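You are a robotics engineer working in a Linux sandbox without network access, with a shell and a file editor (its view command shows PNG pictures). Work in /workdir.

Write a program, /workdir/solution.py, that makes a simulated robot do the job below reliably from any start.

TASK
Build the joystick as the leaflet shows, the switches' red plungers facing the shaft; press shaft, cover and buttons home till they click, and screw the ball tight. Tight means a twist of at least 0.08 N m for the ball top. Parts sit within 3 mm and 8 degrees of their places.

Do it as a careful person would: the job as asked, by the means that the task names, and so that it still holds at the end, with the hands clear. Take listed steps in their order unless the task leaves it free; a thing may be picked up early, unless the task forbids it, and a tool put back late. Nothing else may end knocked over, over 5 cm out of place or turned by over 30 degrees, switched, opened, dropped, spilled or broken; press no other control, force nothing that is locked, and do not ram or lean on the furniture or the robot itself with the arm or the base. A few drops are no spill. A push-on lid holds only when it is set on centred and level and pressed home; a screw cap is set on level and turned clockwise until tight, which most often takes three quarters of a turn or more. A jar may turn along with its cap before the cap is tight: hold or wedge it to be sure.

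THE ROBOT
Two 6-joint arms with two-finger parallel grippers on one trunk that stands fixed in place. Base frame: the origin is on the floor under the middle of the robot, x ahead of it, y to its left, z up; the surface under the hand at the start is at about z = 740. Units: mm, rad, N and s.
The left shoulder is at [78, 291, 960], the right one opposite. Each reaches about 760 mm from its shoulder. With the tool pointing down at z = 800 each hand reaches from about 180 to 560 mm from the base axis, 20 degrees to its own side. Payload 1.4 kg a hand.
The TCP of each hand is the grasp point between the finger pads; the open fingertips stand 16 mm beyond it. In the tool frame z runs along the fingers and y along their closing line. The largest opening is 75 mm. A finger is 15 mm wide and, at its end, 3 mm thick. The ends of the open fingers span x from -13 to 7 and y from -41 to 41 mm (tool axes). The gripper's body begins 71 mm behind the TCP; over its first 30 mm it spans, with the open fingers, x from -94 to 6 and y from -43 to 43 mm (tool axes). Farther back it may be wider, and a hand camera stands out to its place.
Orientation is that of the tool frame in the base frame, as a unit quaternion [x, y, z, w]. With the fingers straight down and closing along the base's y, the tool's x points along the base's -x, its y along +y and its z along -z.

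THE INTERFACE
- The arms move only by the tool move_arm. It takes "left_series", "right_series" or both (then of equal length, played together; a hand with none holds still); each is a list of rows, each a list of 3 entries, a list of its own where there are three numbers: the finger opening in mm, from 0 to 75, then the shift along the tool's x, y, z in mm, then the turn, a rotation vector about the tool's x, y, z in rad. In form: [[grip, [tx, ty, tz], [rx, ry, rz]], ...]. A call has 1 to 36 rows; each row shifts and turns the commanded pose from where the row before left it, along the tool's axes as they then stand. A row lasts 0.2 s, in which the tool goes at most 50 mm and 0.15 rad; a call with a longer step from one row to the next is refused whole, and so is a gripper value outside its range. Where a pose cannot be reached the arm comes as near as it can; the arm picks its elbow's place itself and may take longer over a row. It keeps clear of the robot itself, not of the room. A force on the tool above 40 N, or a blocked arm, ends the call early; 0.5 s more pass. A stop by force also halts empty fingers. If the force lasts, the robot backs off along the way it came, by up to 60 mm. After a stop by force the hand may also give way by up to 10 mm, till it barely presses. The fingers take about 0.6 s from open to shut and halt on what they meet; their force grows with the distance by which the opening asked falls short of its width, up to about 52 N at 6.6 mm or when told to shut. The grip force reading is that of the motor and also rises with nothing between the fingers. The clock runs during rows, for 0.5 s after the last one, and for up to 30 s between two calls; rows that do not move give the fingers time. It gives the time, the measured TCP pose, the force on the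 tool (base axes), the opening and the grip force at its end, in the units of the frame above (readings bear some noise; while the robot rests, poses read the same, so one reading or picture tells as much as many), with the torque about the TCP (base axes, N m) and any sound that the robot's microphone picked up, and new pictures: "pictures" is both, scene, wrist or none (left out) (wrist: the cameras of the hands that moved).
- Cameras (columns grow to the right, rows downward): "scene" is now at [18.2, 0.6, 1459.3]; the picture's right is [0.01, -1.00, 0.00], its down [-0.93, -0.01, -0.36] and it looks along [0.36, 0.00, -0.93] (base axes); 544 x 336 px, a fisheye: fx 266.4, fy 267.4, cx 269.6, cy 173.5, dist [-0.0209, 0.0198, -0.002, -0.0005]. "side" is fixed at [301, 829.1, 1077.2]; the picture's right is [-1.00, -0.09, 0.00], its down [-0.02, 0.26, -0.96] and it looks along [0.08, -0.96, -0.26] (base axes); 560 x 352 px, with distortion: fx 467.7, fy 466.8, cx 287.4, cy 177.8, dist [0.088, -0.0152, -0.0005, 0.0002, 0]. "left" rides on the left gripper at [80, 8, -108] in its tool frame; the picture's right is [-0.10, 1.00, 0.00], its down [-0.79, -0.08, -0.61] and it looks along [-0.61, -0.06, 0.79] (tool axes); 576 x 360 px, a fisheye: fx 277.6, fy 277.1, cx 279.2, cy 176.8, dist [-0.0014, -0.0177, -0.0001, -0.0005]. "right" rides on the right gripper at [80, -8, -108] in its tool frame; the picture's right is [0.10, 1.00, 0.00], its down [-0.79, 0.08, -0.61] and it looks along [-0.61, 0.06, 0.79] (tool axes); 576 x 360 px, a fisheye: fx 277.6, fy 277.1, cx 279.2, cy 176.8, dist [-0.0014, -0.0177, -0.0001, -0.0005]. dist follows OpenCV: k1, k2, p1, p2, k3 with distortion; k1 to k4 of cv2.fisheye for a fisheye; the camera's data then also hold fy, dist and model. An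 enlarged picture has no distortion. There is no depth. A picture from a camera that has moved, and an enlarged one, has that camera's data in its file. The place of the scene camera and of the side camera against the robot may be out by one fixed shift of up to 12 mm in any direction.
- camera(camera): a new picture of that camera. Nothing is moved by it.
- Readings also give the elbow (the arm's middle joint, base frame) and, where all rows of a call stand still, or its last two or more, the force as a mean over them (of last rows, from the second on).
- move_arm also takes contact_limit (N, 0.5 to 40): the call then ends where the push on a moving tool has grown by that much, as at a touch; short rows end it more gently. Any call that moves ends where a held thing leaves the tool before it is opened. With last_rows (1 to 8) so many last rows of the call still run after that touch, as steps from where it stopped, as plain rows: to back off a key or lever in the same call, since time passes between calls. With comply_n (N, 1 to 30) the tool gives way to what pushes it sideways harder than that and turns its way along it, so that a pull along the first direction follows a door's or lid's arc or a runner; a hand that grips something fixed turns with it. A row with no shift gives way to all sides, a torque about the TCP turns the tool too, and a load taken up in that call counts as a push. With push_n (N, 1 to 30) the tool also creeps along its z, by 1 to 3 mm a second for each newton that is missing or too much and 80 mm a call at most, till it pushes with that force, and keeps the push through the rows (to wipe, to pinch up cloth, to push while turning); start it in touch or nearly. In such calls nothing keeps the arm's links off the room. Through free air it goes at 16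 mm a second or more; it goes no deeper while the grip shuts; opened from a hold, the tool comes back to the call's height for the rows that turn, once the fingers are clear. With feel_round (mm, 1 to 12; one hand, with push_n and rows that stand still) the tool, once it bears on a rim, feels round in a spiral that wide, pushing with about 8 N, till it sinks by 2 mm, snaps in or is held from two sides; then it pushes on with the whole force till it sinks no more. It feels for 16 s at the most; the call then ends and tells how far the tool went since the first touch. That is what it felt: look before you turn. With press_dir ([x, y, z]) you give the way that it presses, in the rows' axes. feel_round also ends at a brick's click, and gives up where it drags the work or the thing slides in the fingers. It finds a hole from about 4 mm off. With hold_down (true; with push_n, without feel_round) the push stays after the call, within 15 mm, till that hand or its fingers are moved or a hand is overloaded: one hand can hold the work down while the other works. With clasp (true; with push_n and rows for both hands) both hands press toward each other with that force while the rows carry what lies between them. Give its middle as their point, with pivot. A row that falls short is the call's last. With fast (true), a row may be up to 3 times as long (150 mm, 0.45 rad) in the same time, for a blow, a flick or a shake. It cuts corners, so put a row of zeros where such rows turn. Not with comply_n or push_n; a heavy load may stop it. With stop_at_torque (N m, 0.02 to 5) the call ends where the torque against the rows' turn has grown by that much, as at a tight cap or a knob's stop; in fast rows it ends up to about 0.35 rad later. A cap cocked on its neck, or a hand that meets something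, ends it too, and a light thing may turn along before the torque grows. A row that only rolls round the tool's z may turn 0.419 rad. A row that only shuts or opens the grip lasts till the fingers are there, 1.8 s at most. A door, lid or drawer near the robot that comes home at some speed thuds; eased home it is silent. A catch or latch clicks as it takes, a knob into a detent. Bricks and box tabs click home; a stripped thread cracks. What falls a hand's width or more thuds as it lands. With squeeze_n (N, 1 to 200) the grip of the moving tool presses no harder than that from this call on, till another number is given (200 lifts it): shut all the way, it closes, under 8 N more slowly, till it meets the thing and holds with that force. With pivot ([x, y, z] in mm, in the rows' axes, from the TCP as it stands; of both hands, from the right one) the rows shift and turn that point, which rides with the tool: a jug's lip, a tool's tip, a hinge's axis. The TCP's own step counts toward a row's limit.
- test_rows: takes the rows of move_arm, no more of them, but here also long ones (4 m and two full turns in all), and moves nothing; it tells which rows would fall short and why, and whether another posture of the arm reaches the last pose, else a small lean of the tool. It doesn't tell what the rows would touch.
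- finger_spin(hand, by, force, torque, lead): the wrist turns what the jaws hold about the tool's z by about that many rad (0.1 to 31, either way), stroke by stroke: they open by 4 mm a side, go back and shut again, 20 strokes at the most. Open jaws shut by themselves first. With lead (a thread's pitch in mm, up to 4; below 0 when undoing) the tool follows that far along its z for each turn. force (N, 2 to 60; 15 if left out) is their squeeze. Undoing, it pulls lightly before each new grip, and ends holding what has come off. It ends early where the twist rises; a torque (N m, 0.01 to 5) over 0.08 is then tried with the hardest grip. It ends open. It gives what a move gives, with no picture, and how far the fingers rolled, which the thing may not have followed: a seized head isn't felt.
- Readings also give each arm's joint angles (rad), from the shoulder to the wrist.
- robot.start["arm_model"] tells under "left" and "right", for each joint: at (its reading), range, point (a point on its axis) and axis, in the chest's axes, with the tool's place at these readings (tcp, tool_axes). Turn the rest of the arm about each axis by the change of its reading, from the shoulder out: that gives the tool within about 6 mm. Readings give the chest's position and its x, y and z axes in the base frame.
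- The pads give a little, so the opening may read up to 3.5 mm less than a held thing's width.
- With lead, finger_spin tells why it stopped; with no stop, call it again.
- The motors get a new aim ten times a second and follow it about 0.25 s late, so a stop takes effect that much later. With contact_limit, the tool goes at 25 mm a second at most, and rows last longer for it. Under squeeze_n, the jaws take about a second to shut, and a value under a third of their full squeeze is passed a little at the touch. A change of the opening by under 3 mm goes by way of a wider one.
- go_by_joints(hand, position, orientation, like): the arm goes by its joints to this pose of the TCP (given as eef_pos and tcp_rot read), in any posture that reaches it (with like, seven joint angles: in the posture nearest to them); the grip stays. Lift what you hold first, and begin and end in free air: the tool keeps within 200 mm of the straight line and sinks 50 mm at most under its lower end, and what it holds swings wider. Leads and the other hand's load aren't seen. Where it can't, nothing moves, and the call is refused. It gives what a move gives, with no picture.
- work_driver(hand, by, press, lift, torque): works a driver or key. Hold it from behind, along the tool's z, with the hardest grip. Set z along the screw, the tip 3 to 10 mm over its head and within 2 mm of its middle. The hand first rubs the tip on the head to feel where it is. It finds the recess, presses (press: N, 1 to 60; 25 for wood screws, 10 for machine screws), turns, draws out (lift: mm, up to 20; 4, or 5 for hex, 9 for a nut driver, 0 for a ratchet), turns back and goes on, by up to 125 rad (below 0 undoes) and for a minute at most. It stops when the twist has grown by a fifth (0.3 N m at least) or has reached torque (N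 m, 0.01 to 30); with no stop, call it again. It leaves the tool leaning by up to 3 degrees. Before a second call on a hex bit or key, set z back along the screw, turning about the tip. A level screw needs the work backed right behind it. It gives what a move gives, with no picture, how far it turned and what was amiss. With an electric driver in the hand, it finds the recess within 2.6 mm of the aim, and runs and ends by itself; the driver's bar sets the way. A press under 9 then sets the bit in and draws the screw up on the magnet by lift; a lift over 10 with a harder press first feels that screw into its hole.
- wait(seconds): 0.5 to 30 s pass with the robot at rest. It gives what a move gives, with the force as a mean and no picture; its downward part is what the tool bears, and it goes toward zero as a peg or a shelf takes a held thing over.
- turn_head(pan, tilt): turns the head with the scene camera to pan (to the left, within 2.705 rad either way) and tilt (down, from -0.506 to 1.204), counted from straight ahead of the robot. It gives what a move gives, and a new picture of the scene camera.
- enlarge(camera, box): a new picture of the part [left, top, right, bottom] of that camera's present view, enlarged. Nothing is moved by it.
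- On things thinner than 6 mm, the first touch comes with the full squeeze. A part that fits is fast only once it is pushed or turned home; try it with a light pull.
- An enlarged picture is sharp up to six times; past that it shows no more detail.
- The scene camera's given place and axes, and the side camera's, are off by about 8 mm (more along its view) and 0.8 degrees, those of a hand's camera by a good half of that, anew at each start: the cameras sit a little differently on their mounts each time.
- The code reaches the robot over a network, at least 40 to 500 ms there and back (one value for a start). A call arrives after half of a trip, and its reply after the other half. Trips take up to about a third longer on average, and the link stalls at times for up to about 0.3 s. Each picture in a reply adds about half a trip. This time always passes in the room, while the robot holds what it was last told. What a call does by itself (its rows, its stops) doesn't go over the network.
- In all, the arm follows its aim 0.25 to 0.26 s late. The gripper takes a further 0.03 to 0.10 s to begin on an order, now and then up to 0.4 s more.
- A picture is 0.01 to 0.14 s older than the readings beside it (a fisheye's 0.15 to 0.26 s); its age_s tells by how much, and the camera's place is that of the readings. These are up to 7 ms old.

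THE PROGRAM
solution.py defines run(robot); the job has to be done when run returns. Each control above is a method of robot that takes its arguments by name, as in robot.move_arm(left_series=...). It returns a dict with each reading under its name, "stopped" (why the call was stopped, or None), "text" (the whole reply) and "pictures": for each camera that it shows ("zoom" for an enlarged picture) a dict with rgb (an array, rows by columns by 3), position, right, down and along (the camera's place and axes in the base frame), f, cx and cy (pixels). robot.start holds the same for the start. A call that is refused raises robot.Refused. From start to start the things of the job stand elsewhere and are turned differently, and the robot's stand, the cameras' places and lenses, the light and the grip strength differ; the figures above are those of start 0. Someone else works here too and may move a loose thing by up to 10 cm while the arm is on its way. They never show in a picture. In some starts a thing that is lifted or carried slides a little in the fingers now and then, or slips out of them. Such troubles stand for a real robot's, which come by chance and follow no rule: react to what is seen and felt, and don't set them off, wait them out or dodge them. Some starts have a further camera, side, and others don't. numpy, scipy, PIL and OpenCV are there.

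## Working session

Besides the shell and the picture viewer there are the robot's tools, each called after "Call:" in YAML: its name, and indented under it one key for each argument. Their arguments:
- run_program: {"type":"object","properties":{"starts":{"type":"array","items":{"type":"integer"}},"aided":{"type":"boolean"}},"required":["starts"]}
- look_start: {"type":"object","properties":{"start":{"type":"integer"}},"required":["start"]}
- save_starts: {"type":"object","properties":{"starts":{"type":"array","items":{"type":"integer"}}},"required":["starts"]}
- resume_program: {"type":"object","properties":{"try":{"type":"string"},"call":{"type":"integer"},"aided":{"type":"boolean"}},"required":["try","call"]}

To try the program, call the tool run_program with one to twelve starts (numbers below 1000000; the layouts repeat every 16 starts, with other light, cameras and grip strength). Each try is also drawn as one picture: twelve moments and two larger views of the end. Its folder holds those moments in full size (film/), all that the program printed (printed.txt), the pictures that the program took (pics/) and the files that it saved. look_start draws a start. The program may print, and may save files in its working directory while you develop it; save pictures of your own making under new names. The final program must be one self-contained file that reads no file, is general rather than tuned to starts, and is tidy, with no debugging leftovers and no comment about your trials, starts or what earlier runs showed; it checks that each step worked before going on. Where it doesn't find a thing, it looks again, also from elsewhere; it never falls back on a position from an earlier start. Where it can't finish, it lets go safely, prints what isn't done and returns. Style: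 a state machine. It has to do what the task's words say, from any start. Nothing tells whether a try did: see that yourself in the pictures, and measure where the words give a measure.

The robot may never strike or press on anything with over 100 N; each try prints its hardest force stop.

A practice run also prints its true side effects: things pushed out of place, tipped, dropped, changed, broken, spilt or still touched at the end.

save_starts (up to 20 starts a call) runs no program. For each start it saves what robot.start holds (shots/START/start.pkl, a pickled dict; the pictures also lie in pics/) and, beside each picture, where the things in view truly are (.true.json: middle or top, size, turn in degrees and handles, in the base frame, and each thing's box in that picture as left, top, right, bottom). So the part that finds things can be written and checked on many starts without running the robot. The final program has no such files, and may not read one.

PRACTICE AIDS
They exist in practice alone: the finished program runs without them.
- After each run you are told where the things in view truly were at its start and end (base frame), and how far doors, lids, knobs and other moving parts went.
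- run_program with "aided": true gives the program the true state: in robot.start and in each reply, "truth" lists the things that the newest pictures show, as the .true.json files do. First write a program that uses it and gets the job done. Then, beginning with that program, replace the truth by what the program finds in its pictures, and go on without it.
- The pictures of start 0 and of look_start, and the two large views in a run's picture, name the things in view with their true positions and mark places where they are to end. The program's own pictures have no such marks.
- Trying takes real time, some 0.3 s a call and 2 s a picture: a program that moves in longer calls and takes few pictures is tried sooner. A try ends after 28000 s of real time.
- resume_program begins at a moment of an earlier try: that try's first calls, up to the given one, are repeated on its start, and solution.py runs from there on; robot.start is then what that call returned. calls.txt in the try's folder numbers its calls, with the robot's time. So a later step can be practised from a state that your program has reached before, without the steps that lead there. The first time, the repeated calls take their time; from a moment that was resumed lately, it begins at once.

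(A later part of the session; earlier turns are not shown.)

```bash
cd /workdir && cat src/a_geom.py src/b_kin.py src/c_parts.py
```

```text
import math
from dataclasses import dataclass, field, replace
from functools import cached_property, lru_cache
from itertools import product

import cv2
import numpy as np
from scipy.spatial import ConvexHull, cKDTree
from scipy.spatial.transform import Rotation

# ----------------------------------------------------------------------------
# Poses: 4 x 4 matrices, lengths in mm, angles in rad
# ----------------------------------------------------------------------------

UP = np.array([0.0, 0.0, 1.0])


def rot(vector):
    return cv2.Rodrigues(np.asarray(vector, float))[0]


def rotvec(matrix):
    return Rotation.from_matrix(matrix).as_rotvec()


def pose(position=(0, 0, 0), matrix=None, yaw=0.0):
    out = np.eye(4)
    out[:3, :3] = rot(UP * yaw) if matrix is None else matrix
    out[:3, 3] = position
    return out


def inverse(p):
    return np.linalg.inv(p)


def apply(p, points):
    return np.asarray(points, float) @ p[:3, :3].T + p[:3, 3]


def shifted(p, by):
    out = np.array(p)
    out[..., :3, 3] += by
    return out


def nudged(p, step):
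    """The pose shifted by step[:3] and turned about its own origin by step[3:]."""
    return pose(p[:3, 3] + step[:3], rot(step[3:]) @ p[:3, :3])


def difference(a, b):
    """The step that nudges pose b into pose a."""
    return np.r_[a[:3, 3] - b[:3, 3], rotvec(a[:3, :3] @ b[:3, :3].T)]


def heading(p):
    return math.atan2(p[1, 0] - p[0, 1], p[0, 0] + p[1, 1])


def lean(p):
    return math.acos(np.clip(p[2, 2], -1, 1))


def wrap(angle, period=2 * math.pi):
    return (angle + period / 2) % period - period / 2


def swing(a, b):
    """The least rotation that turns direction a into direction b."""
    axis = np.cross(a, b)
    size = np.linalg.norm(axis)
    return rot(axis * math.atan2(size, np.dot(a, b)) / max(size, 1e-12))


def norm(v):
    return float(np.linalg.norm(v))


# ----------------------------------------------------------------------------
# Shapes: the edges that a camera sees of a thing, and the solids that hide them
# ----------------------------------------------------------------------------


def circle(radius, centre=(0, 0), count=24):
    a = np.arange(count) * 2 * math.pi / count
    return np.c_[np.cos(a), np.sin(a)] * radius + centre


def rectangle(width, depth, centre=(0, 0), corner=0.0):
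    points = []
    for k, (sx, sy) in enumerate([(1, 1), (-1, 1), (-1, -1), (1, -1)]):
        for a in np.linspace(0, math.pi / 2, 5 if corner else 1) + k * math.pi / 2:
            points.append([sx * (width / 2 - corner) + corner * math.cos(a),
                           sy * (depth / 2 - corner) + corner * math.sin(a)])
    return np.array(points) + centre


def at_height(outline, z):
    return np.c_[outline, np.full(len(outline), float(z))]


def hull(points):
    """The planes (outward normal, offset) round these points."""
    return np.unique(ConvexHull(points).equations.round(5), axis=0)


def outside(points, solids):
    """How far each point is outside the nearest of the convex solids."""
    return np.min([(planes[:, :-1] @ points.T + planes[:, -1:]).max(0) for planes in solids], 0)


def placed(solids, place):
    back = inverse(place)
    return [planes @ back for planes in solids]


def hidden(points, eye, solids, skin=0.25):
    """Which points have one of the convex solids between them and the eye."""
    out = np.zeros(len(points), bool)
    rays = eye - points
    for planes in solids:
        depth = points @ planes[:, :3].T + planes[:, 3] + skin
        rate = rays @ planes[:, :3].T
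        rate[np.abs(rate) < 1e-9] = 1e-9
        cross = -depth / rate
        enter = np.where(rate < 0, cross, 0).max(1)
        leave = np.where(rate > 0, cross, 1).min(1)
        out |= np.maximum(enter, 0) < np.minimum(leave, 1)
    return out


class Shape:
    def __init__(self, spacing):
        self.spacing = spacing
        self.points = np.zeros((0, 3))
        self.tangents = np.zeros((0, 3))
        self.cones = []
        self.balls = []
        self.solids = []

    def line(self, a, b):
        a, b = np.array(a, float), np.array(b, float)
        count = max(1, round(norm(b - a) / self.spacing))
        along = (np.arange(count)[:, None] + 0.5) / count
        self.points = np.r_[self.points, a + along * (b - a)]
        self.tangents = np.r_[self.tangents, np.tile((b - a) / norm(b - a), (count, 1))]

    def lines(self, corners):
        for a, b in zip(corners, corners[1:]):
            self.line(a, b)

    def loop(self, outline, z):
        self.lines(at_height(np.r_[outline, outline[:1]], z))

    def ring(self, radius, z, centre=(0, 0)):
        unit = circle(1, count=max(10, round(2 * math.pi * radius / self.spacing)))
        self.points = np.r_[self.points, at_height(unit * radius + centre, z)]
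        self.tangents = np.r_[self.tangents, at_height(unit[:, ::-1] * [-1, 1], 0)]

    def solid(self, outline, bottom, top):
        self.solids.append(hull(np.r_[at_height(outline, bottom), at_height(outline, top)]))

    def block(self, width, depth, bottom, top, centre=(0, 0), corner=0.0, foot=True):
        outline = rectangle(width, depth, centre, corner)
        self.solid(outline, bottom, top)
        self.loop(outline, top)
        if foot:
            self.loop(outline, bottom)
        for x, y in rectangle(width - 2 * corner, depth - 2 * corner, centre):
            self.cones.append((x, y, corner, bottom, corner, top))

    def cone(self, low, high, centre=(0, 0), rims=(True, True)):
        """A piece of a turned part from (radius, z) low to (radius, z) high."""
        self.cones.append((*centre, *low, *high))
        self.solids.append(hull(np.concatenate(
            [at_height(circle(r, centre, 20), z) for r, z in (low, high)])))
        for (r, z), drawn in zip((low, high), rims):
            if drawn:
                self.ring(r, z, centre)

    def add(self, other, place, edges=True):
        self.solids += placed(other.solids, place)
        if edges:
            self.points = np.r_[self.points, apply(place, other.points)]
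            self.tangents = np.r_[self.tangents, other.tangents @ place[:3, :3].T]
            for x, y, r0, z0, r1, z1 in other.cones:
                x, y, z = apply(place, [x, y, 0])
                self.cones.append((x, y, r0, z0 + z, r1, z1 + z))
            self.balls += [(apply(place, centre), radius) for centre, radius in other.balls]
        return self

    @cached_property
    def skin(self):
        """Points spread over the surface, for keeping clear of it."""
        rim = np.concatenate([self.edges(eye)[0] for eye in np.r_[np.eye(3), -np.eye(3)] * 1e3])
        step = float(np.clip(np.ptp(rim, axis=0).max() / 30, 3, 14))
        grid = np.mgrid[tuple(slice(a, b + step, step) for a, b in zip(rim.min(0), rim.max(0)))]
        grid = grid.reshape(3, -1).T
        points = [rim]
        for planes in self.solids:
            depths = grid @ planes[:, :3].T + planes[:, 3]
            depth, normals = depths.max(1), planes[depths.argmax(1), :3]
            near = np.abs(depth) <= step / 2
            points.append(grid[near] - depth[near, None] * normals[near])
        points = np.concatenate(points)
        return points[np.unique((points / step).round(), axis=0, return_index=True)[1]]

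    @cached_property
    def envelope(self):
        """A convex solid of few faces round the whole shape."""
        normals = np.r_[at_height(circle(1, count=12), 0), [UP, -UP]]
        return np.c_[normals, -(self.skin @ normals.T).max(0)]

    def edges(self, eye):
        """Points and directions of all edges and outlines for an eye there."""
        points, tangents = [self.points], [self.tangents]
        for x, y, r0, z0, r1, z1 in self.cones:
            reach = math.hypot(eye[0] - x, eye[1] - y)
            ratio = (r0 + (r1 - r0) * (eye[2] - z0) / (z1 - z0)) / max(reach, 1e-6)
            if abs(ratio) >= 1:
                continue
            count = max(1, round((z1 - z0) / self.spacing))
            along = (np.arange(count)[:, None] + 0.5) / count
            for side in (1, -1) if r0 + r1 else (1,):
                a = math.atan2(eye[1] - y, eye[0] - x) + side * math.acos(ratio)
                low = np.array([x + r0 * math.cos(a), y + r0 * math.sin(a), z0])
                run = np.array([x + r1 * math.cos(a), y + r1 * math.sin(a), z1]) - low
                points.append(low + along * run)
                tangents.append(np.tile(run / norm(run), (count, 1)))
        for centre, radius in self.balls:
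            away = norm(eye - centre)
            frame = swing(UP, (eye - centre) / away)
            unit = circle(1, count=round(2 * math.pi * radius / self.spacing))
            rim = radius * math.sqrt(max(1 - (radius / away) ** 2, 0))
            points.append(centre + at_height(unit * rim, radius ** 2 / away) @ frame.T)
            tangents.append(at_height(unit[:, ::-1] * [-1, 1], 0) @ frame.T)
        return np.concatenate(points), np.concatenate(tangents)
# ----------------------------------------------------------------------------
# Arm geometry. Joints: swivel, shoulder, elbow, wrist pitch, wrist side, roll
# ----------------------------------------------------------------------------

SIDES = {"left": 1, "right": -1}
UPPER_ARM, FOREARM, WRIST = 264.0, (245.0, 60.0), 74.0
WRIST_TO_TCP = np.array([44.0, 0.0, 166.3])
FLIP = np.diag([-1.0, 1.0, -1.0])
JOINT_LOW = np.array([-1.6, -1.0, 0.45, -1.535, -1.5, -2.059])
JOINT_HIGH = np.array([1.6, 2.05, 3.0, 1.535, 1.5, 2.059])
STIFFNESS = np.array([80.0, 80.0, 80.0, 10.0, 10.0, 10.0]) * 1000  # N mm per rad
FRICTION = np.array([6, 14, 11, 8, 9, 7]) * 1e-3  # rad by which a joint trails its aim


def swivel_point(side):
    return np.array([60.0, 300.0 * side, 960.0])


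def chain(side, q):
    """The tool's pose, and a point on each joint's axis with that axis."""
    swivel = rot(UP * q[0])
    across = swivel[:, 1]
    shoulder = swivel_point(side) + 20 * swivel[:, 0]
    elbow = shoulder + rot(across * q[1]) @ UP * UPPER_ARM
    fore = rot(across * (q[1] + q[2] - math.pi / 2)) @ swivel
    pitch = elbow + fore @ [FOREARM[0], 0, FOREARM[1]]
    link = rot(across * (q[1] + q[2] + q[3] - math.pi)) @ swivel
    wrist = pitch - link[:, 2] * WRIST
    hand = link @ rot([q[4], 0, 0])
    tool = hand @ rot(UP * q[5]) @ FLIP
    points = np.array([swivel_point(side), shoulder, elbow, pitch, wrist, wrist])
    axes = np.array([UP, across, across, across, link[:, 0], hand[:, 2]])
    return pose(wrist + tool @ WRIST_TO_TCP, tool), points, axes


def forward(side, q):
    return chain(side, q)[0]


def jacobian(side, q):
    tool, points, axes = chain(side, q)
    return np.r_[np.cross(axes, tool[:3, 3] - points).T, axes.T]


def joints_for(side, tool):
    """The elbow-up joint angles of tool poses; NaN for those that are too far away."""
    wrist = tool[..., :3, 3] - tool[..., :3, :3] @ WRIST_TO_TCP - swivel_point(side)
    x, y, z = np.moveaxis(wrist, -1, 0)
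    swivel = np.arctan2(y, x)
    m = np.moveaxis(tool[..., :3, :3] @ FLIP, (-2, -1), (0, 1))
    ahead = np.cos(swivel) * m[0] + np.sin(swivel) * m[1]
    across = np.cos(swivel) * m[1] - np.sin(swivel) * m[0]
    pitch = np.arctan2(ahead[2], m[2, 2])
    out = np.hypot(x, y) - 20 + WRIST * np.sin(pitch)
    up = z + WRIST * np.cos(pitch)
    fore = math.hypot(*FOREARM)
    cosine = (out ** 2 + up ** 2 - UPPER_ARM ** 2 - fore ** 2) / (2 * UPPER_ARM * fore)
    bend = np.arccos(np.where(np.abs(cosine) < 1, cosine, np.nan))
    shoulder = np.arctan2(out, up) - np.arctan2(fore * np.sin(bend), UPPER_ARM + fore * cosine)
    elbow = bend + math.atan2(FOREARM[1], FOREARM[0])
    return np.stack([swivel, shoulder, elbow, pitch + math.pi - shoulder - elbow,
                     -np.arcsin(np.clip(across[2], -1, 1)), np.arctan2(across[0], across[1])], -1)


def joint_slack(q):
    """How far each joint is from its limits; a nearly straight elbow counts as nearer."""
    return np.minimum((q - JOINT_LOW) * [1, 1, 0.4, 1, 1, 1], JOINT_HIGH - q)


def within_limits(q, slack=0.005):
    return np.clip(q, JOINT_LOW + slack, JOINT_HIGH - slack)


def hand_down(position, yaw=0.0, tilt=0.0):
    """Fingers down, the camera looking along yaw; tilt leans the fingertips that way."""
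    return pose(position, rot(UP * yaw) @ rot([0, -tilt, 0]) @ FLIP)


def read_joints(hand, reply):
    """Joint angles from a reply, sharpened by the finer reading of the TCP's place."""
    side = SIDES[hand]
    a = reply[hand + "_joint angles"]
    q = np.array([-side * a[0], a[1], a[3], a[4], side * (a[5] - math.pi / 2), side * a[6]])
    lever = jacobian(side, q)[:3]
    miss = np.array(reply[hand + "_eef_pos"]) - forward(side, q)[:3, 3]
    return q + lever.T @ np.linalg.solve(lever @ lever.T + np.eye(3) * 150 ** 2, miss)


# ----------------------------------------------------------------------------
# The gripper, in the tool frame
# ----------------------------------------------------------------------------

TIP = 16.0
CAMERA = (80.0, 0.0, -108.0)
# Sections through a finger: z, its back edge's x, its inner and its outer face's y.
FINGER = [(TIP, -5.5, 0, 2.8), (-12, -31, 0.7, 7.6), (-37, -54, 2.1, 18), (-52, -98, 3, 26),
          (-71, -98, 3, 26)]


def box(xs, ys, zs):
    return np.array([[x, y, z] for x in xs for y in ys for z in zs], float)


HAND_BOXES = [box((-98, 8), (-46, 46), (-57, -112)), box((-80, -8), (-36, 36), (-112, -280)),
              box((0, 96), (-22, 22), (-93, -124))]
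HAND_SOLIDS = [hull(corners) for corners in HAND_BOXES]


@lru_cache
def finger_solids(gap):
    return [hull([[x, side * (gap / 2 + y), z] for z, back, *faces in pair
                  for x in (back, 5.3) for y in faces])
            for side in (1, -1) for pair in zip(FINGER, FINGER[1:])]


def gripper_corners(gap):
    return np.concatenate(HAND_BOXES + [box((back, 5.3), (-gap / 2 - y, gap / 2 + y), [z])
                                        for z, back, _, y in FINGER])


def finger_outline(gap):
    """The edges of the fingers that the hand's own camera sees against the table."""
    shape = Shape(1.0)
    for side in (1, -1):
        for corners in ([(4.88, 3.18, 13), (5.0, 7.55, -12), (5.1, 14.96, -30)],
                        [(4.87, 0.6, 15.3), (4.87, 2.2, 15.3)], [(3, 0, 15.3), (-4.1, 0, 15.3)],
                        [(-6.1, 0, 15), (-16.8, -0.08, 3), (-34.9, 1.02, -17)]):
            shape.spacing = max(0.4, norm(np.subtract(corners[0], corners[1])) / 14)
            shape.lines([(x, side * (gap / 2 + y), z) for x, y, z in corners])
    return shape
# ----------------------------------------------------------------------------
# The parts, each in a frame at the middle of its underside
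# ----------------------------------------------------------------------------

TABLE = 740.0
AXIS = (0.0, 16.0)
BUTTON_HOLES = [(22.0, -44.0), (-22.0, -44.0)]
PLATE_TOP, PEDESTAL_TOP, SOCKET_TOP = 13.0, 24.0, 24.4
COVER_TOP, BOSS_TOP = 34.0, 49.0
BALL_CENTRE = (0.0, 0.0, 16.0)
SHAFT_IN_HOLDER = pose([-27, 0, 6])
SWITCH_SEATS = [pose([*AXIS, 0], yaw=k * math.pi / 2) @ pose([0, -25, PEDESTAL_TOP])
                for k in range(4)]


def base_shape():
    shape = Shape(2.0)
    shape.block(94.8, 130.6, 2.2, PLATE_TOP, corner=6.5)
    shape.loop(rectangle(59.75, 27.75, (0, -44)), 13.9)
    for hole in BUTTON_HOLES:
        shape.ring(5.8, 14.7, hole)
    shape.block(22.7, 22.7, PLATE_TOP, SOCKET_TOP, AXIS, foot=False)
    shape.loop(rectangle(13.6, 13.6, AXIS), SOCKET_TOP)
    pedestal = Shape(1.5)
    pedestal.block(28.05, 16.05, PLATE_TOP - PEDESTAL_TOP, 0)
    for pin in [(10, 4), (-10, -4)]:
        pedestal.cone((1.48, 0), (1.48, 7.0), pin, rims=(False, False))
    for seat in SWITCH_SEATS:
        shape.add(pedestal, seat)
    return shape


def switch_shape():
    """The plunger points along y."""
    shape = Shape(1.0)
    shape.block(28, 16, 0, 10, corner=1.6)
    for hole in [(10, 4), (-10, -4)]:
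        shape.ring(1.79, 10, hole)
    shape.loop(rectangle(6.1, 5.1, (0, 5.5)), 10)
    shape.block(6, 4.25, 2.6, 7.6, (0, 10.12))
    shape.spacing = 2.0
    for y in (3.9, -3.9):
        shape.block(6, 0.8, 2.5, 7.4, (-17, y))
    shape.spacing = 1.0
    return shape


def shaft_shape():
    shape = Shape(1.5)
    shape.block(10, 10, 0, 10)
    shape.cone((4.9, 10), (4.9, 80), rims=(False, True))
    shape.cone((2.9, 81), (2.9, 89), rims=(False, False))
    return shape


def holder_shape():
    shape = Shape(2.0)
    shape.block(100, 44, 0, 4.6, corner=4)
    shape.block(23.1, 23.1, 4.6, 16.6, SHAFT_IN_HOLDER[:2, 3])
    shape.loop(rectangle(13, 13, SHAFT_IN_HOLDER[:2, 3]), 16.6)
    return shape


def ring_shape():
    shape = Shape(1.0)
    shape.cone((11.5, 0), (11.5, 12))
    shape.ring(6.5, 12)
    return shape


def cover_shape():
    shape = Shape(2.5)
    shape.block(96, 132, 0, COVER_TOP, corner=8)
    shape.spacing = 1.5
    shape.cone((21.9, COVER_TOP), (21.9, BOSS_TOP), AXIS)
    shape.ring(9.9, BOSS_TOP, AXIS)
    for hole in BUTTON_HOLES:
        shape.ring(12.2, COVER_TOP, hole)
    arrow = np.array([[-4.5, 28], [4.5, 28], [0, 36.3]])
    for k in range(4):
        shape.loop(arrow @ rot(UP * k * math.pi / 2)[:2, :2] + AXIS, COVER_TOP)
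    return shape


def button_shape():
    shape = Shape(1.0)
    shape.cone((11.85, 0), (11.85, 17.5))
    shape.cone((14.5, 17.5), (14.5, 21), rims=(True, False))
    shape.cone((10.9, 22), (10.9, 27.2), rims=(False, True))
    return shape


def sleeve_shape():
    shape = Shape(1.0)
    shape.cone((19, 0), (19, 2.6))
    shape.cone((8.5, 2.6), (8.5, 31.4))
    shape.ring(5.25, 31.4)
    return shape


def ball_shape():
    shape = Shape(1.0)
    shape.balls.append((np.array(BALL_CENTRE), 17.0))
    shape.solids.append(hull(np.concatenate(
        [at_height(circle(16.6 * math.cos(a), count=12), 16 + 16.6 * math.sin(a))
         for a in np.linspace(-1.2, 1.3, 6)])))
    return shape


def leaflet_shape():
    shape = Shape(6.0)
    corners = np.array([[-210, 90, 265], [-210, -94, 3], [210, -94, 3], [210, 90, 265]], float)
    shape.lines(corners)
    shape.solids.append(hull(np.r_[corners, corners + [0, 6, -3]]))
    return shape


def feeder_shape():
    shape = Shape(4.0)
    shape.block(120, 104, 0, 74, corner=4)
    return shape


@dataclass
class Hold:
    """A way to hold a part: between which point, how wide, the camera facing which ways."""
    point: tuple
    width: float
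    yaws: tuple = tuple(np.arange(24) * math.pi / 12)
    cost: float = 0.0
    pad: tuple = (-0.5, 0, 10.3)  # where that point lies in the tool's frame

    def spread(self, skew):
        """How wide the part is for jaws that meet it at this angle."""
        return self.width + 20 * abs(skew)

    def grasp(self, yaw, tilt):
        """The tool in the part's frame."""
        return hand_down(self.point, yaw, tilt) @ inverse(pose(self.pad))


@dataclass(eq=False)
class Kind:
    name: str
    shape: Shape
    colour: str  # of the patch that gives it away in a view from above
    patch: tuple  # that patch's radius and height, and how far off the middle it may lie
    period: float = 2 * math.pi  # it looks the same when turned by this; 0 for a round thing
    holds: tuple = ()
    margin: float = 2.0
    rough: bool = False  # it is only an obstacle, and its shape is a rough one
    twist: float = 0.0  # how far the hand has to turn it before letting go

    @property
    def height(self):
        return self.shape.skin[:, 2].max()

    @property
    def radius(self):
        return np.linalg.norm(self.shape.skin[:, :2], axis=1).max()


ALONG_X, ALONG_Y = (0, math.pi), (math.pi / 2, -math.pi / 2)
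LEAFLET = Kind("leaflet", leaflet_shape(), "light", (100, 80, 25), margin=14, rough=True)
FEEDER = Kind("label feeder", feeder_shape(), "dark", (55, 50, 50), math.pi, margin=25, rough=True)
HOLDER = Kind("holder", holder_shape(), "dark", (22, 4, 35))
BASE = Kind("base", base_shape(), "dark", (50, 10, 35), margin=0)
COVER = Kind("cover", cover_shape(), "light", (66, 30, 25), holds=(Hold((*AXIS, 43), 43.8),))
SWITCH = Kind("switch", switch_shape(), "red", (4, 9, 12), holds=(
    Hold((0, 2.1, 8), 20.2, ALONG_X), Hold((-2.9, 0, 8), 33.8, ALONG_Y, 0.5)))
SHAFT = Kind("shaft", shaft_shape(), "dark", (5, 5, 45), math.pi / 2, (Hold((0, 0, 66), 9.8),))
RING = Kind("ring", ring_shape(), "light", (11, 12, 8), 0, (Hold((0, 0, 8.5), 23),))
BUTTON = Kind("button", button_shape(), "green", (14, 20, 8), 0, (Hold((0, 0, 21.2), 29),))
SLEEVE = Kind("sleeve", sleeve_shape(), "dark", (18, 5, 10), 0, (Hold((0, 0, 22), 17),))
BALL = Kind("ball", ball_shape(), "blue", (16, 16, 8), 0,
            (Hold(BALL_CENTRE, 34, pad=(-2.5, 0, 6.5)),), twist=1.0)
KIT = [LEAFLET, COVER, BASE, FEEDER, HOLDER, BALL, *[BUTTON] * 2, *[SWITCH] * 4, RING, SLEEVE,
       SHAFT]
```

```bash
cd /workdir && cat src/d_vision.py src/e_world.py
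```

```text
# ----------------------------------------------------------------------------
# Vision: fitting the edges of a shape to an enlarged picture
# ----------------------------------------------------------------------------


@dataclass
class Fit:
    pose: np.ndarray
    score: float = 0.0
    count: int = 0
    information: np.ndarray = field(default_factory=lambda: np.zeros((6, 6)))

    @property
    def merit(self):
        return self.score * self.count / (self.count + 15)


def camera_pose(data):
    u, _, vt = np.linalg.svd(np.c_[data["right"], data["down"], data["along"]])
    return pose(data["position"], u @ vt)


def sample(image, where):
    where = where.astype(np.float32)
    return cv2.remap(image, where[..., 0], where[..., 1], cv2.INTER_LINEAR,
                     borderMode=cv2.BORDER_REPLICATE)


class Picture:
    """An enlarged picture. All poses in here are in the camera's frame."""

    def __init__(self, data):
        self.rgb = np.ascontiguousarray(data["rgb"])
        self.focal = data["f"]
        self.centre = np.array([data["cx"], data["cy"]])
        self.size = np.array(self.rgb.shape[1::-1])
        self.read = camera_pose(data)
        self.blockers = []
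        self.tone = cv2.GaussianBlur(np.log(self.rgb.astype(np.float32) + 25), (0, 0), 0.9)
        grain = np.median(np.linalg.norm(self.tone[2:] - self.tone[:-2], axis=2))
        self.faint = max(0.025, 2.2 * float(grain))
        self.edge_maps = {}

    def pixels(self, points):
        return points[..., :2] / np.maximum(points[..., 2:], 1) * self.focal + self.centre

    def inside(self, pixels, border=3):
        return ((pixels > border) & (pixels < self.size - 1 - border)).all(-1)

    def visible_edges(self, shape, at, framed=True):
        """Edge points of the shape (in its frame) and their normals in the picture."""
        eye = inverse(at)[:3, 3]
        points, tangents = shape.edges(eye)
        keep = ~hidden(points, eye, shape.solids)
        seen = apply(at, points)
        keep &= ~hidden(seen, np.zeros(3), self.blockers, skin=0) & (seen[:, 2] > 30)
        if framed:
            keep &= self.inside(self.pixels(seen))
        seen = seen[keep]
        run = self.pixels(seen + 0.1 * tangents[keep] @ at[:3, :3].T) - self.pixels(seen)
        run /= np.linalg.norm(run, axis=1, keepdims=True) + 1e-9
        return points[keep], run[:, ::-1] * [-1, 1]

    def nearest_edges(self, pixels, normals, reach):
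        """Offset along each normal to the likeliest edge, and that edge's strength."""
        steps = np.arange(-math.ceil(reach) - 2, math.ceil(reach) + 3.0)
        across = pixels[:, None] + steps[:, None] * normals[:, None]
        along = normals[:, None, ::-1] * [1.5, -1.5]
        profile = sum(sample(self.tone, across + k * along) for k in (-1, 0, 1)) / 3
        slope = np.linalg.norm(profile[:, 2:] - profile[:, :-2], axis=2)
        before, here, after = slope[:, :-2], slope[:, 1:-1], slope[:, 2:]
        steps = steps[2:-2]
        merit = np.sqrt(np.minimum(here, 0.5)) * np.exp(-0.5 * (steps / (0.6 * reach)) ** 2)
        merit *= (here >= before) & (here > after)
        best = np.arange(len(pixels)), merit.argmax(1)
        a, b, c = before[best], here[best], after[best]
        offset = steps[best[1]] + np.clip(0.5 * (a - c) / (a - 2 * b + c - 1e-9), -0.5, 0.5)
        return offset, b * (merit[best] > 0)

    def refine(self, shape, start, expected, spread, reaches=(8, 6, 4, 3, 2, 2)):
        """Least-squares pose, held to the expected one by its covariance `spread`."""
        fit = Fit(start)
        prior = np.linalg.inv(spread)
        for reach in reaches:
            points, normals = self.visible_edges(shape, fit.pose)
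            if len(points) < 15:
                return Fit(start)
            seen = apply(fit.pose, points)
            offset, strength = self.nearest_edges(self.pixels(seen), normals, reach)
            pull = np.c_[normals, -(normals * seen[:, :2]).sum(1) / seen[:, 2]]
            pull *= self.focal / seen[:, 2:]
            slopes = np.c_[pull, np.cross(seen - fit.pose[:3, 3], pull)]
            weight = np.clip((strength / self.faint - 1) / 3, 0, 1)
            weight *= (2 / reach) ** 2 / (1 + (offset / (0.35 * reach)) ** 2) ** 2
            information = slopes.T @ (slopes * weight[:, None])
            step = np.linalg.solve(information + prior, slopes.T @ (weight * offset)
                                   + prior @ difference(expected, fit.pose))
            good = (np.abs(offset - slopes @ step) < 1.2) & (strength > 1.3 * self.faint)
            fit = Fit(nudged(fit.pose, step), float(good.mean()), len(points), information)
        return fit

    @cached_property
    def edge_layers(self):
        """Edge strength in eight directions."""
        dx, dy = (cv2.Sobel(self.tone, cv2.CV_32F, *d) / 4 for d in ((1, 0), (0, 1)))
        xx, xy, yy = (np.einsum("ijk,ijk->ij", a, b) for a, b in ((dx, dx), (dx, dy), (dy, dy)))
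        slopes = [np.sqrt(np.abs((xx + yy) / 2 + (xx - yy) / 2 * math.cos(a) + xy * math.sin(a)))
                  for a in np.arange(8) * math.pi / 4]
        return [(255 * np.sqrt(np.clip((slopes[k] - slopes[k - 4]) / (5 * self.faint) - 0.1, 0, 1)))
                .astype(np.uint8) for k in range(8)]

    def edge_map(self, blur):
        """The layers widened by `blur` pixels, with a neutral border for all beyond the frame."""
        if blur not in self.edge_maps:
            wide = (cv2.blur(cv2.dilate(layer, np.ones((blur, blur), np.uint8)), (blur, blur))
                    for layer in self.edge_layers)
            self.edge_maps[blur] = np.array([np.pad(layer, 1, constant_values=90) for layer in wide])
        return self.edge_maps[blur]

    def agreement(self, shape, start, grid, maps):
        """How well the shape's edges lie on the picture's, for each shift in the grid."""
        points, normals = self.visible_edges(shape, start, framed=False)
        if len(points) < 15:
            return np.zeros(len(grid))
        every = np.linspace(0, len(points) - 1, min(len(points), 120)).astype(int)
        layer = np.round(np.arctan2(*normals[every].T[::-1]) * 8 / math.pi).astype(int) % 8
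        seen = apply(start, points[every]).T.astype(np.float32)
        x, y, z = seen[:, None] + grid.T.astype(np.float32)[:, :, None]
        scale = float(self.focal) / np.maximum(z, 1)
        column, row = ((value * scale + float(centre + 1.5)).astype(np.int32).clip(0, int(size + 1))
                       for value, centre, size in zip((x, y), self.centre, self.size))
        return maps[layer, row, column].sum(1) / (len(every) + 10)

    def starts(self, shape, middle, doubt, up, period):
        """Poses round this one, slid and turned about `up`, the most promising first."""
        distance, scale = norm(middle[:3, 3]), self.focal / middle[2, 3]
        radius = np.linalg.norm(shape.skin, axis=1).max()
        shift = 2.5 * max(doubt[:2]) + doubt[2]
        stride = max(2.5 / scale, shift / 12)
        maps = self.edge_map(2 * round(stride * scale / 2) + 1)
        grid = np.array([[x, y, 0] for x in ladder(shift, stride) for y in ladder(shift, stride)])
        grid = grid @ swing(UP, up).T
        found = []
        for turn in ladder(min(2.5 * doubt[5], period / 2), min(1.5 * stride / radius, 0.15)):
            for farther in ladder(2 * doubt[2] / distance, 1.5 * stride / radius):
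                start = nudged(middle, np.r_[middle[:3, 3] * farther, up * turn])
                merit = self.agreement(shape, start, grid, maps)
                for _ in range(2):
                    best = merit.argmax()
                    found.append((merit[best], shifted(start, grid[best])))
                    merit[np.linalg.norm(grid - grid[best], axis=1) < 2.5 * stride] = 0
        return [start for _, start in sorted(found, key=lambda item: -item[0])]

    def search(self, shape, expected, spread, up, period=2 * math.pi, tries=4):
        """The best fit within `spread` of the expected pose, which may be turned about `up`."""
        def best_from(starts):
            turns = [np.r_[0, 0, 0, up * (difference(at, expected)[3:] @ up)] for at in starts]
            return max((self.refine(shape, start, nudged(expected, turn), spread)
                        for start, turn in zip(starts, turns)), key=lambda fit: fit.merit)

        basis = np.kron(np.eye(2), swing(UP, up))
        doubt = np.sqrt(np.diag(basis.T @ spread @ basis))
        best = best_from(self.starts(shape, expected, doubt, up, period)[:tries])
        for _ in range(4):
            starts = [best.pose]
            if 0.3 < best.score < 0.7 and doubt[:3].max() > 4:
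                near = np.minimum(doubt, [1.5, 1.5, 3, 0, 0, 0.02])
                starts += self.starts(shape, best.pose, near, up, period)[:2]
            again = best_from(starts)
            if again.merit < best.merit + 0.01:
                break
            best = again
        return best


def ladder(limit, step):
    count = round(limit / step)
    return np.arange(-count, count + 1) * step


def spread_of(frame, shift, turn):
    """A pose covariance from deviations along and about the axes of a frame."""
    basis = np.kron(np.eye(2), frame[:3, :3])
    return basis @ np.diag(np.r_[shift, turn].astype(float) ** 2) @ basis.T


def lens(focal, cx, cy):
    return np.array([[focal, 0, cx], [0, focal, cy], [0, 0, 1]])


def zoom_box(whole, direction, angle):
    """The box in a fisheye picture round a direction (camera axes), `angle` to each side."""
    off = math.hypot(*direction[:2]) + 1e-9
    middle = whole["f"] * direction[:2] / off * math.atan2(off, direction[2])
    half = int(np.clip(whole["f"] * angle, 48, 150))
    limit = np.array(whole["rgb"].shape[1::-1]) - 1 - half
    x, y = np.clip(middle + [whole["cx"], whole["cy"]], half, limit).astype(int).tolist()
    return [x - half, y - half, x + half, y + half]


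def top_view(tiles, scale=1.4, xs=(150, 860), ys=(-450, 520)):
    """Enlarged scene pictures joined into one that looks straight down on the bench."""
    eye = np.array(tiles[0]["position"])
    data = {"position": eye, "right": [0, -1, 0], "down": [-1, 0, 0], "along": [0, 0, -1],
            "f": scale * (eye[2] - TABLE), "cx": scale * (ys[1] - eye[1]),
            "cy": scale * (xs[1] - eye[0])}
    size = (round(scale * (ys[1] - ys[0])), round(scale * (xs[1] - xs[0])))
    rays = camera_pose(data)[:3, :3] @ inverse(lens(data["f"], data["cx"], data["cy"]))
    total, weights = np.zeros((*size[::-1], 3), np.float32), np.zeros(size[::-1], np.float32)
    for tile in tiles:
        warp = inverse(lens(tile["f"], tile["cx"], tile["cy"]) @ camera_pose(tile)[:3, :3].T @ rays)
        inner = np.pad(np.ones(np.subtract(tile["rgb"].shape[:2], 4), np.uint8), 2)
        weight = cv2.warpPerspective(cv2.distanceTransform(inner, cv2.DIST_L1, 3), warp, size) ** 2
        rgb = cv2.warpPerspective(tile["rgb"].astype(np.float32), warp, size)
        both = (weight > 1) & (weights > 1)
        if both.sum() > 500:
            rgb *= np.median((total[both] / weights[both, None] + 1) / (rgb[both] + 1), axis=0)
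        total += rgb * weight[..., None]
        weights += weight
    data["rgb"] = total / (weights[..., None] + 1e-6)
    return Picture(data)


def colour_masks(picture):
    """Which pixels have which colour, judged against the blue mat that fills the middle."""
    tone = np.log(cv2.GaussianBlur(picture.rgb.astype(np.float32), (0, 0), 1.0) + 8)
    rows, columns = tone.shape[:2]
    middle = np.s_[rows // 3:rows * 5 // 6:3, columns // 4:columns * 3 // 4:3]
    shown = picture.rgb.any(2)
    mat = np.median(tone[middle][shown[middle]], 0)
    red, green, blue = np.moveaxis(tone - mat, 2, 0)
    warm, leafy = red - blue, green - (red + blue) / 2
    level = (tone[..., 1] * 40).clip(0, 255).astype(np.uint8)
    glare = (green > 0.1) & (level - cv2.medianBlur(level, 61).astype(int) > 6)
    return {"mat": (abs(warm) < 0.16) & (abs(leafy) < 0.1) & (abs(green) < 0.6) & ~glare,
            "light": ((green > 0.05) & (warm > 0.2) | glare) & (warm < 1.1) & (abs(leafy) < 0.17),
            "dark": (green < -0.25) & (warm > 0.12) & (abs(leafy) < 0.2) & shown,
            "green": (leafy > 0.35) & (warm < 0.8),
            "blue": warm < -0.45,
            "red": (warm > 0.7) & (leafy < -0.1)}


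def patches(mask, clutter, radius, allowed, count):
    """The pixels where the mask best makes a patch of this radius with little round it."""
    inner, outer, crowd = (cv2.blur(layer.astype(np.float32), (2 * round(half) + 1,) * 2)
                           for layer, half in ((mask, 0.8 * radius), (mask, 1.6 * radius),
                                               (clutter, 1.3 * radius + 25)))
    response = (inner - 0.8 * (4 * outer - inner) / 3) * (1 - 0.9 * crowd) * allowed
    for _ in range(count):
        y, x = np.unravel_index(response.argmax(), response.shape)
        if response[y, x] < 0.05:
            return
        yield np.array([x, y])
        cv2.circle(response, (int(x), int(y)), round(2 * radius + 8), 0, -1)


def large_areas(mask, share):
    """The pixels of the mask's connected areas that have at least this share of the largest."""
    _, labels, stats, _ = cv2.connectedComponentsWithStats(mask.astype(np.uint8))
    areas = np.r_[0, stats[1:, cv2.CC_STAT_AREA]]
    return np.argwhere((areas >= max(1, share * areas.max()))[labels])[:, ::-1].astype(np.int32)
# ----------------------------------------------------------------------------
# The world: one Kalman filter over the things' poses and the errors of arms and cameras
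# ----------------------------------------------------------------------------

GOOD_FIT = 0.55
MOUNT_DOUBT = [3.5, 3.5, 5, 0.007, 0.007, 0.007]
ARM_DOUBT = [0.012, 0.02, 0.02, 0.025, 0.025, 0.07, 0.015, 0.015]  # six offsets, two sags
SCENE_DOUBT = [9, 9, 9, 0.012, 0.012, 0.012]


class Thing:
    """A thing on the bench. One that sits in another has a seat in its host's frame."""

    def __init__(self, kind, block):
        self.kind, self.block = kind, block
        self.pose = self.host = self.seat = None
        self.riders = []
        self.held = False

    @property
    def place(self):
        return self.pose if self.host is None else self.host.pose @ self.seat

    @property
    def shape(self):
        if not self.riders:
            return self.kind.shape
        shape = Shape(self.kind.shape.spacing).add(self.kind.shape, pose())
        for rider in self.riders:
            shape.add(rider.kind.shape, rider.seat, edges=rider.kind in (COVER, SHAFT))
        shape.skin = np.concatenate(
            [self.kind.shape.skin] + [apply(r.seat, r.kind.shape.skin) for r in self.riders])
        return shape

    def sit(self, host, seat):
        self.lose()
        self.host, self.seat = host, seat
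        host.riders.append(self)

    def lose(self):
        if self.host:
            self.host.riders.remove(self)
        self.pose = self.host = self.seat = None


@dataclass
class View:
    """A picture, with the joint readings and the camera's nominal pose on its carrier."""
    camera: str
    picture: Picture
    mount: np.ndarray
    joints: np.ndarray = None


class World:
    def __init__(self):
        doubts = {"left": MOUNT_DOUBT + ARM_DOUBT, "right": MOUNT_DOUBT + ARM_DOUBT,
                  "scene": SCENE_DOUBT, **{k: [1] * 6 for k in range(len(KIT))}}
        ends = np.cumsum([len(doubt) for doubt in doubts.values()])
        self.blocks = {key: slice(end - len(doubts[key]), end) for key, end in zip(doubts, ends)}
        self.covariance = np.diag(np.concatenate(list(doubts.values())) ** 2)
        self.trims = {camera: np.zeros(len(doubts[camera])) for camera in [*SIDES, "scene"]}
        self.things = [Thing(kind, self.blocks[k]) for k, kind in enumerate(KIT)]
        self.arms, self.bench = {}, None

    def all(self, kind):
        return [thing for thing in self.things if thing.kind is kind]

    def the(self, kind):
        return self.all(kind)[0]

    def standing(self):
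        return [thing for thing in self.things if thing.pose is not None]

    def missing(self):
        return [thing for thing in self.things
                if thing.pose is None and thing.host is None and not thing.held]

    def joint_errors(self, hand, q, trim=None):
        """True minus read joint angles; shoulder and elbow sag with the arm's reach."""
        trim = self.trims[hand] if trim is None else trim
        fore = np.sin(q[..., 1] + q[..., 2])
        errors = np.zeros_like(q) + trim[6:12]
        errors[..., 1] += trim[12] * (np.sin(q[..., 1]) + fore - 1.2)
        errors[..., 2] += trim[13] * (fore - 0.7)
        return errors

    def readings(self, hand, tools):
        """What the joints will read when the tool truly has these poses."""
        q = joints_for(SIDES[hand], tools)
        return q - self.joint_errors(hand, q)

    def camera(self, view, trim=None):
        trim = self.trims[view.camera] if trim is None else trim
        mount = nudged(view.mount, trim[:6])
        if view.joints is None:
            return mount
        errors = self.joint_errors(view.camera, view.joints, trim)
        return forward(SIDES[view.camera], view.joints + errors) @ mount

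    def put(self, thing, at, shift, turn):
        """Believe the thing to stand there, give or take so much sideways and in yaw."""
        thing.lose()
        thing.pose = at
        self.covariance[thing.block] = self.covariance[:, thing.block] = 0
        loose = 8 if thing.kind.rough else 1
        doubt = np.array([shift, shift, 0.4 * loose, 0.004 * loose, 0.004 * loose,
                          turn if thing.kind.period else 0.01])
        self.covariance[thing.block, thing.block] = np.diag(doubt ** 2)

    def doubt(self, thing, shift, turn):
        more = np.array([shift, shift, 0.1, 0.001, 0.001, turn if thing.kind.period else 0])
        self.covariance[thing.block, thing.block] += np.diag(more ** 2)

    def expect(self, view, thing):
        """The thing's pose in the camera (None: the tool's), its slopes and its covariance."""
        def seen(trim):
            if thing is None:
                return inverse(nudged(view.mount, trim[:6]))
            return inverse(self.camera(view, trim)) @ thing.pose

        trim = self.trims[view.camera]
        expected = seen(trim)
        slopes = np.zeros((6, len(self.covariance)))
        slopes[:, self.blocks[view.camera]] = np.transpose(
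            [difference(seen(trim + step), expected) / 1e-4 for step in np.eye(len(trim)) * 1e-4])
        wobble = np.array([0.15] * 3 + [0.002] * 3)
        if thing is not None:
            slopes[:, thing.block] = np.kron(np.eye(2), self.camera(view)[:3, :3].T)
            wobble = np.array([0.7] * 3 + [0.003] * 3) * (2 if view.joints is None else 1)
            wobble *= 6 if thing.kind.rough else 1
        return expected, slopes, slopes @ self.covariance @ slopes.T + np.diag(wobble ** 2)

    def find(self, view, thing, shift=0.0, turn=0.0):
        """The best fit of a thing that may have moved by about so much."""
        expected, _, spread = self.expect(view, thing)
        up = self.camera(view)[2, :3]
        spread = spread + spread_of(inverse(self.camera(view)), [shift, shift, 0], [0, 0, turn])
        period = thing.kind.period if lean(thing.pose) < 0.3 else 2 * math.pi
        return view.picture.search(thing.shape, expected, spread, up, period)

    def learn(self, view, thing, shape, fit):
        """Take a fit into the filter; returns the pose as this very picture has it."""
        if thing is not None:
            turn = heading(self.camera(view) @ fit.pose @ inverse(thing.pose))
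            if abs(turn) > 0.15:
                thing.pose = nudged(thing.pose, np.r_[0, 0, 0, UP * turn])
        expected, slopes, spread = self.expect(view, thing)
        fit = view.picture.refine(shape, fit.pose, expected, spread, (3, 2, 2))
        gain = self.covariance @ slopes.T
        step = gain @ np.linalg.solve(spread, difference(fit.pose, expected))
        weight = np.linalg.solve(np.eye(6) + fit.information @ spread, fit.information)
        self.covariance -= gain @ (weight + weight.T) / 2 @ gain.T
        for camera, trim in self.trims.items():
            trim += step[self.blocks[camera]]
        for other in self.standing():
            other.pose = nudged(other.pose, step[other.block])
        return self.camera(view) @ fit.pose

    def solids_near(self, thing, reach=170):
        return [planes for other in self.standing()
                if other is not thing and not other.kind.rough
                and norm(other.pose[:3, 3] - thing.pose[:3, 3]) < reach
                for planes in placed(other.shape.solids, other.pose)]


class Survey:
    """Checks the known things in a view from above, and looks for the missing ones."""

    def __init__(self, world, view):
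        self.world, self.view, self.picture = world, view, view.picture
        self.masks = colour_masks(self.picture)
        self.rim = cv2.convexHull(large_areas(self.masks["mat"], 0.15))
        bench = cv2.fillConvexPoly(np.zeros(self.picture.size[::-1], np.uint8), self.rim, 1)
        self.allowed = cv2.dilate(bench, np.ones((15, 161), np.uint8))
        self.free = np.ones_like(bench)

    def whole(self):
        """The view shows all of the bench."""
        world = self.world
        for thing in world.standing():
            fit = world.find(self.view, thing)
            if fit.score > GOOD_FIT and self.is_new(thing, fit):
                self.accept(thing, fit)
            else:
                thing.pose = None
        for thing in world.missing():
            self.discover(thing)
        world.bench = self.on_level(self.rim[:, 0], 0)[:, :2]

    def partial(self):
        """The view shows a part of the bench."""
        for thing in self.world.standing():
            self.take_up(thing, Fit(self.world.expect(self.view, thing)[0]))
        for thing in self.world.missing():
            if not thing.kind.rough:
                self.discover(thing)

    def on_level(self, pixels, height):
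        """Where these pixels look at this height above the table."""
        camera = self.world.camera(self.view)
        flat = (np.atleast_2d(pixels) - self.picture.centre) / self.picture.focal
        rays = at_height(flat, 1) @ camera[:3, :3].T
        return camera[:3, 3] + rays * (TABLE + height - camera[2, 3]) / rays[:, 2:]

    def area(self, thing, fit):
        pixels = self.picture.pixels(apply(fit.pose, thing.kind.shape.skin)).clip(-9000, 9000)
        return cv2.fillConvexPoly(np.zeros_like(self.free), cv2.convexHull(np.int32(pixels)), 1)

    def is_new(self, thing, fit):
        """Whether the fit covers mostly what is neither mat nor a thing found before."""
        area = self.area(thing, fit)
        return (area * self.free * ~self.masks["mat"]).sum() > 0.45 * area.sum()

    def accept(self, thing, fit):
        self.world.learn(self.view, thing, thing.shape, fit)
        self.take_up(thing, fit)

    def take_up(self, thing, fit):
        self.free[cv2.dilate(self.area(thing, fit), np.ones((5, 5), np.uint8)) > 0] = 0
        if thing.riders:
            self.picture.blockers += placed(thing.shape.solids, fit.pose)

    def leaflet_guess(self):
        """The largest light area stands on the edge that is nearest to the robot."""
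        light = self.masks["light"] * self.free * self.allowed
        area = large_areas(light, 1)
        rim = area[np.roll(light, -4, 0)[area[:, 1], area[:, 0]] == 0]
        points = self.on_level(rim, 3)[:, :2]
        guesses = []
        for yaw in ladder(0.6, 0.01) if len(area) > 20000 else ():
            depth, side = (points @ rot(UP * yaw)[:2, :2]).T
            front = 3 * np.bincount((depth / 3).round().clip(0).astype(int)).argmax()
            edge = side[abs(depth - front) < 3]
            at = pose(yaw=yaw) @ pose([front + 94, np.median(edge), TABLE], yaw=-math.pi / 2)
            guesses.append((len(edge), at))
        return [max(guesses, key=lambda guess: guess[0])[1]] if guesses else []

    def guesses(self, kind):
        if kind is LEAFLET:
            return self.leaflet_guess()
        radius, height, _ = kind.patch
        scale = self.picture.focal / (self.picture.read[2, 3] - TABLE - height)
        clutter = (self.masks["light"] | self.masks["dark"]) * self.free
        pixels = patches(self.masks[kind.colour] * self.free, clutter, radius * scale,
                         self.allowed, 6)
        return [pose([*self.on_level(pixel, height)[0, :2], TABLE], yaw=-math.pi / 2)
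                for pixel in pixels]

    def in_holder(self):
        """Whether the shaft is seen standing in its holder."""
        holder = self.world.the(HOLDER)
        if holder.pose is None:
            return False
        expected = self.world.expect(self.view, holder)[0] @ SHAFT_IN_HOLDER
        spread = spread_of(expected, [1.5, 1.5, 1], [0.04, 0.04, 0.05])
        fit = self.picture.search(SHAFT.shape, expected, spread, expected[:3, 2], SHAFT.period)
        return fit.score > GOOD_FIT

    def discover(self, thing):
        kind, camera = thing.kind, self.world.camera(self.view)
        if kind is SHAFT and self.in_holder():
            thing.sit(self.world.the(HOLDER), SHAFT_IN_HOLDER)
            return
        turn = {LEAFLET: 0.015, FEEDER: 0.1}.get(kind, 3 if kind.period else 0.01)
        best, slack = Fit(None), kind.patch[2] / 2.5
        covered = any(rider.kind is COVER for rider in thing.riders)
        for guess in self.guesses(COVER if covered else kind):
            expected = inverse(camera) @ guess
            spread = spread_of(expected, [slack, slack, 3], [0.012, 0.012, turn])
            fit = self.picture.search(thing.shape, expected, spread, camera[2, :3], kind.period, 8)
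            if fit.merit > best.merit and self.is_new(thing, fit):
                best = fit
            if best.score > 0.8:
                break
        if best.score > {LEAFLET: 0.1, FEEDER: 0.4, RING: 0.45}.get(kind, GOOD_FIT):
            at = camera @ best.pose
            self.world.put(thing, pose([*at[:2, 3], TABLE], yaw=heading(at)), 100, 1)
            self.accept(thing, best)
```

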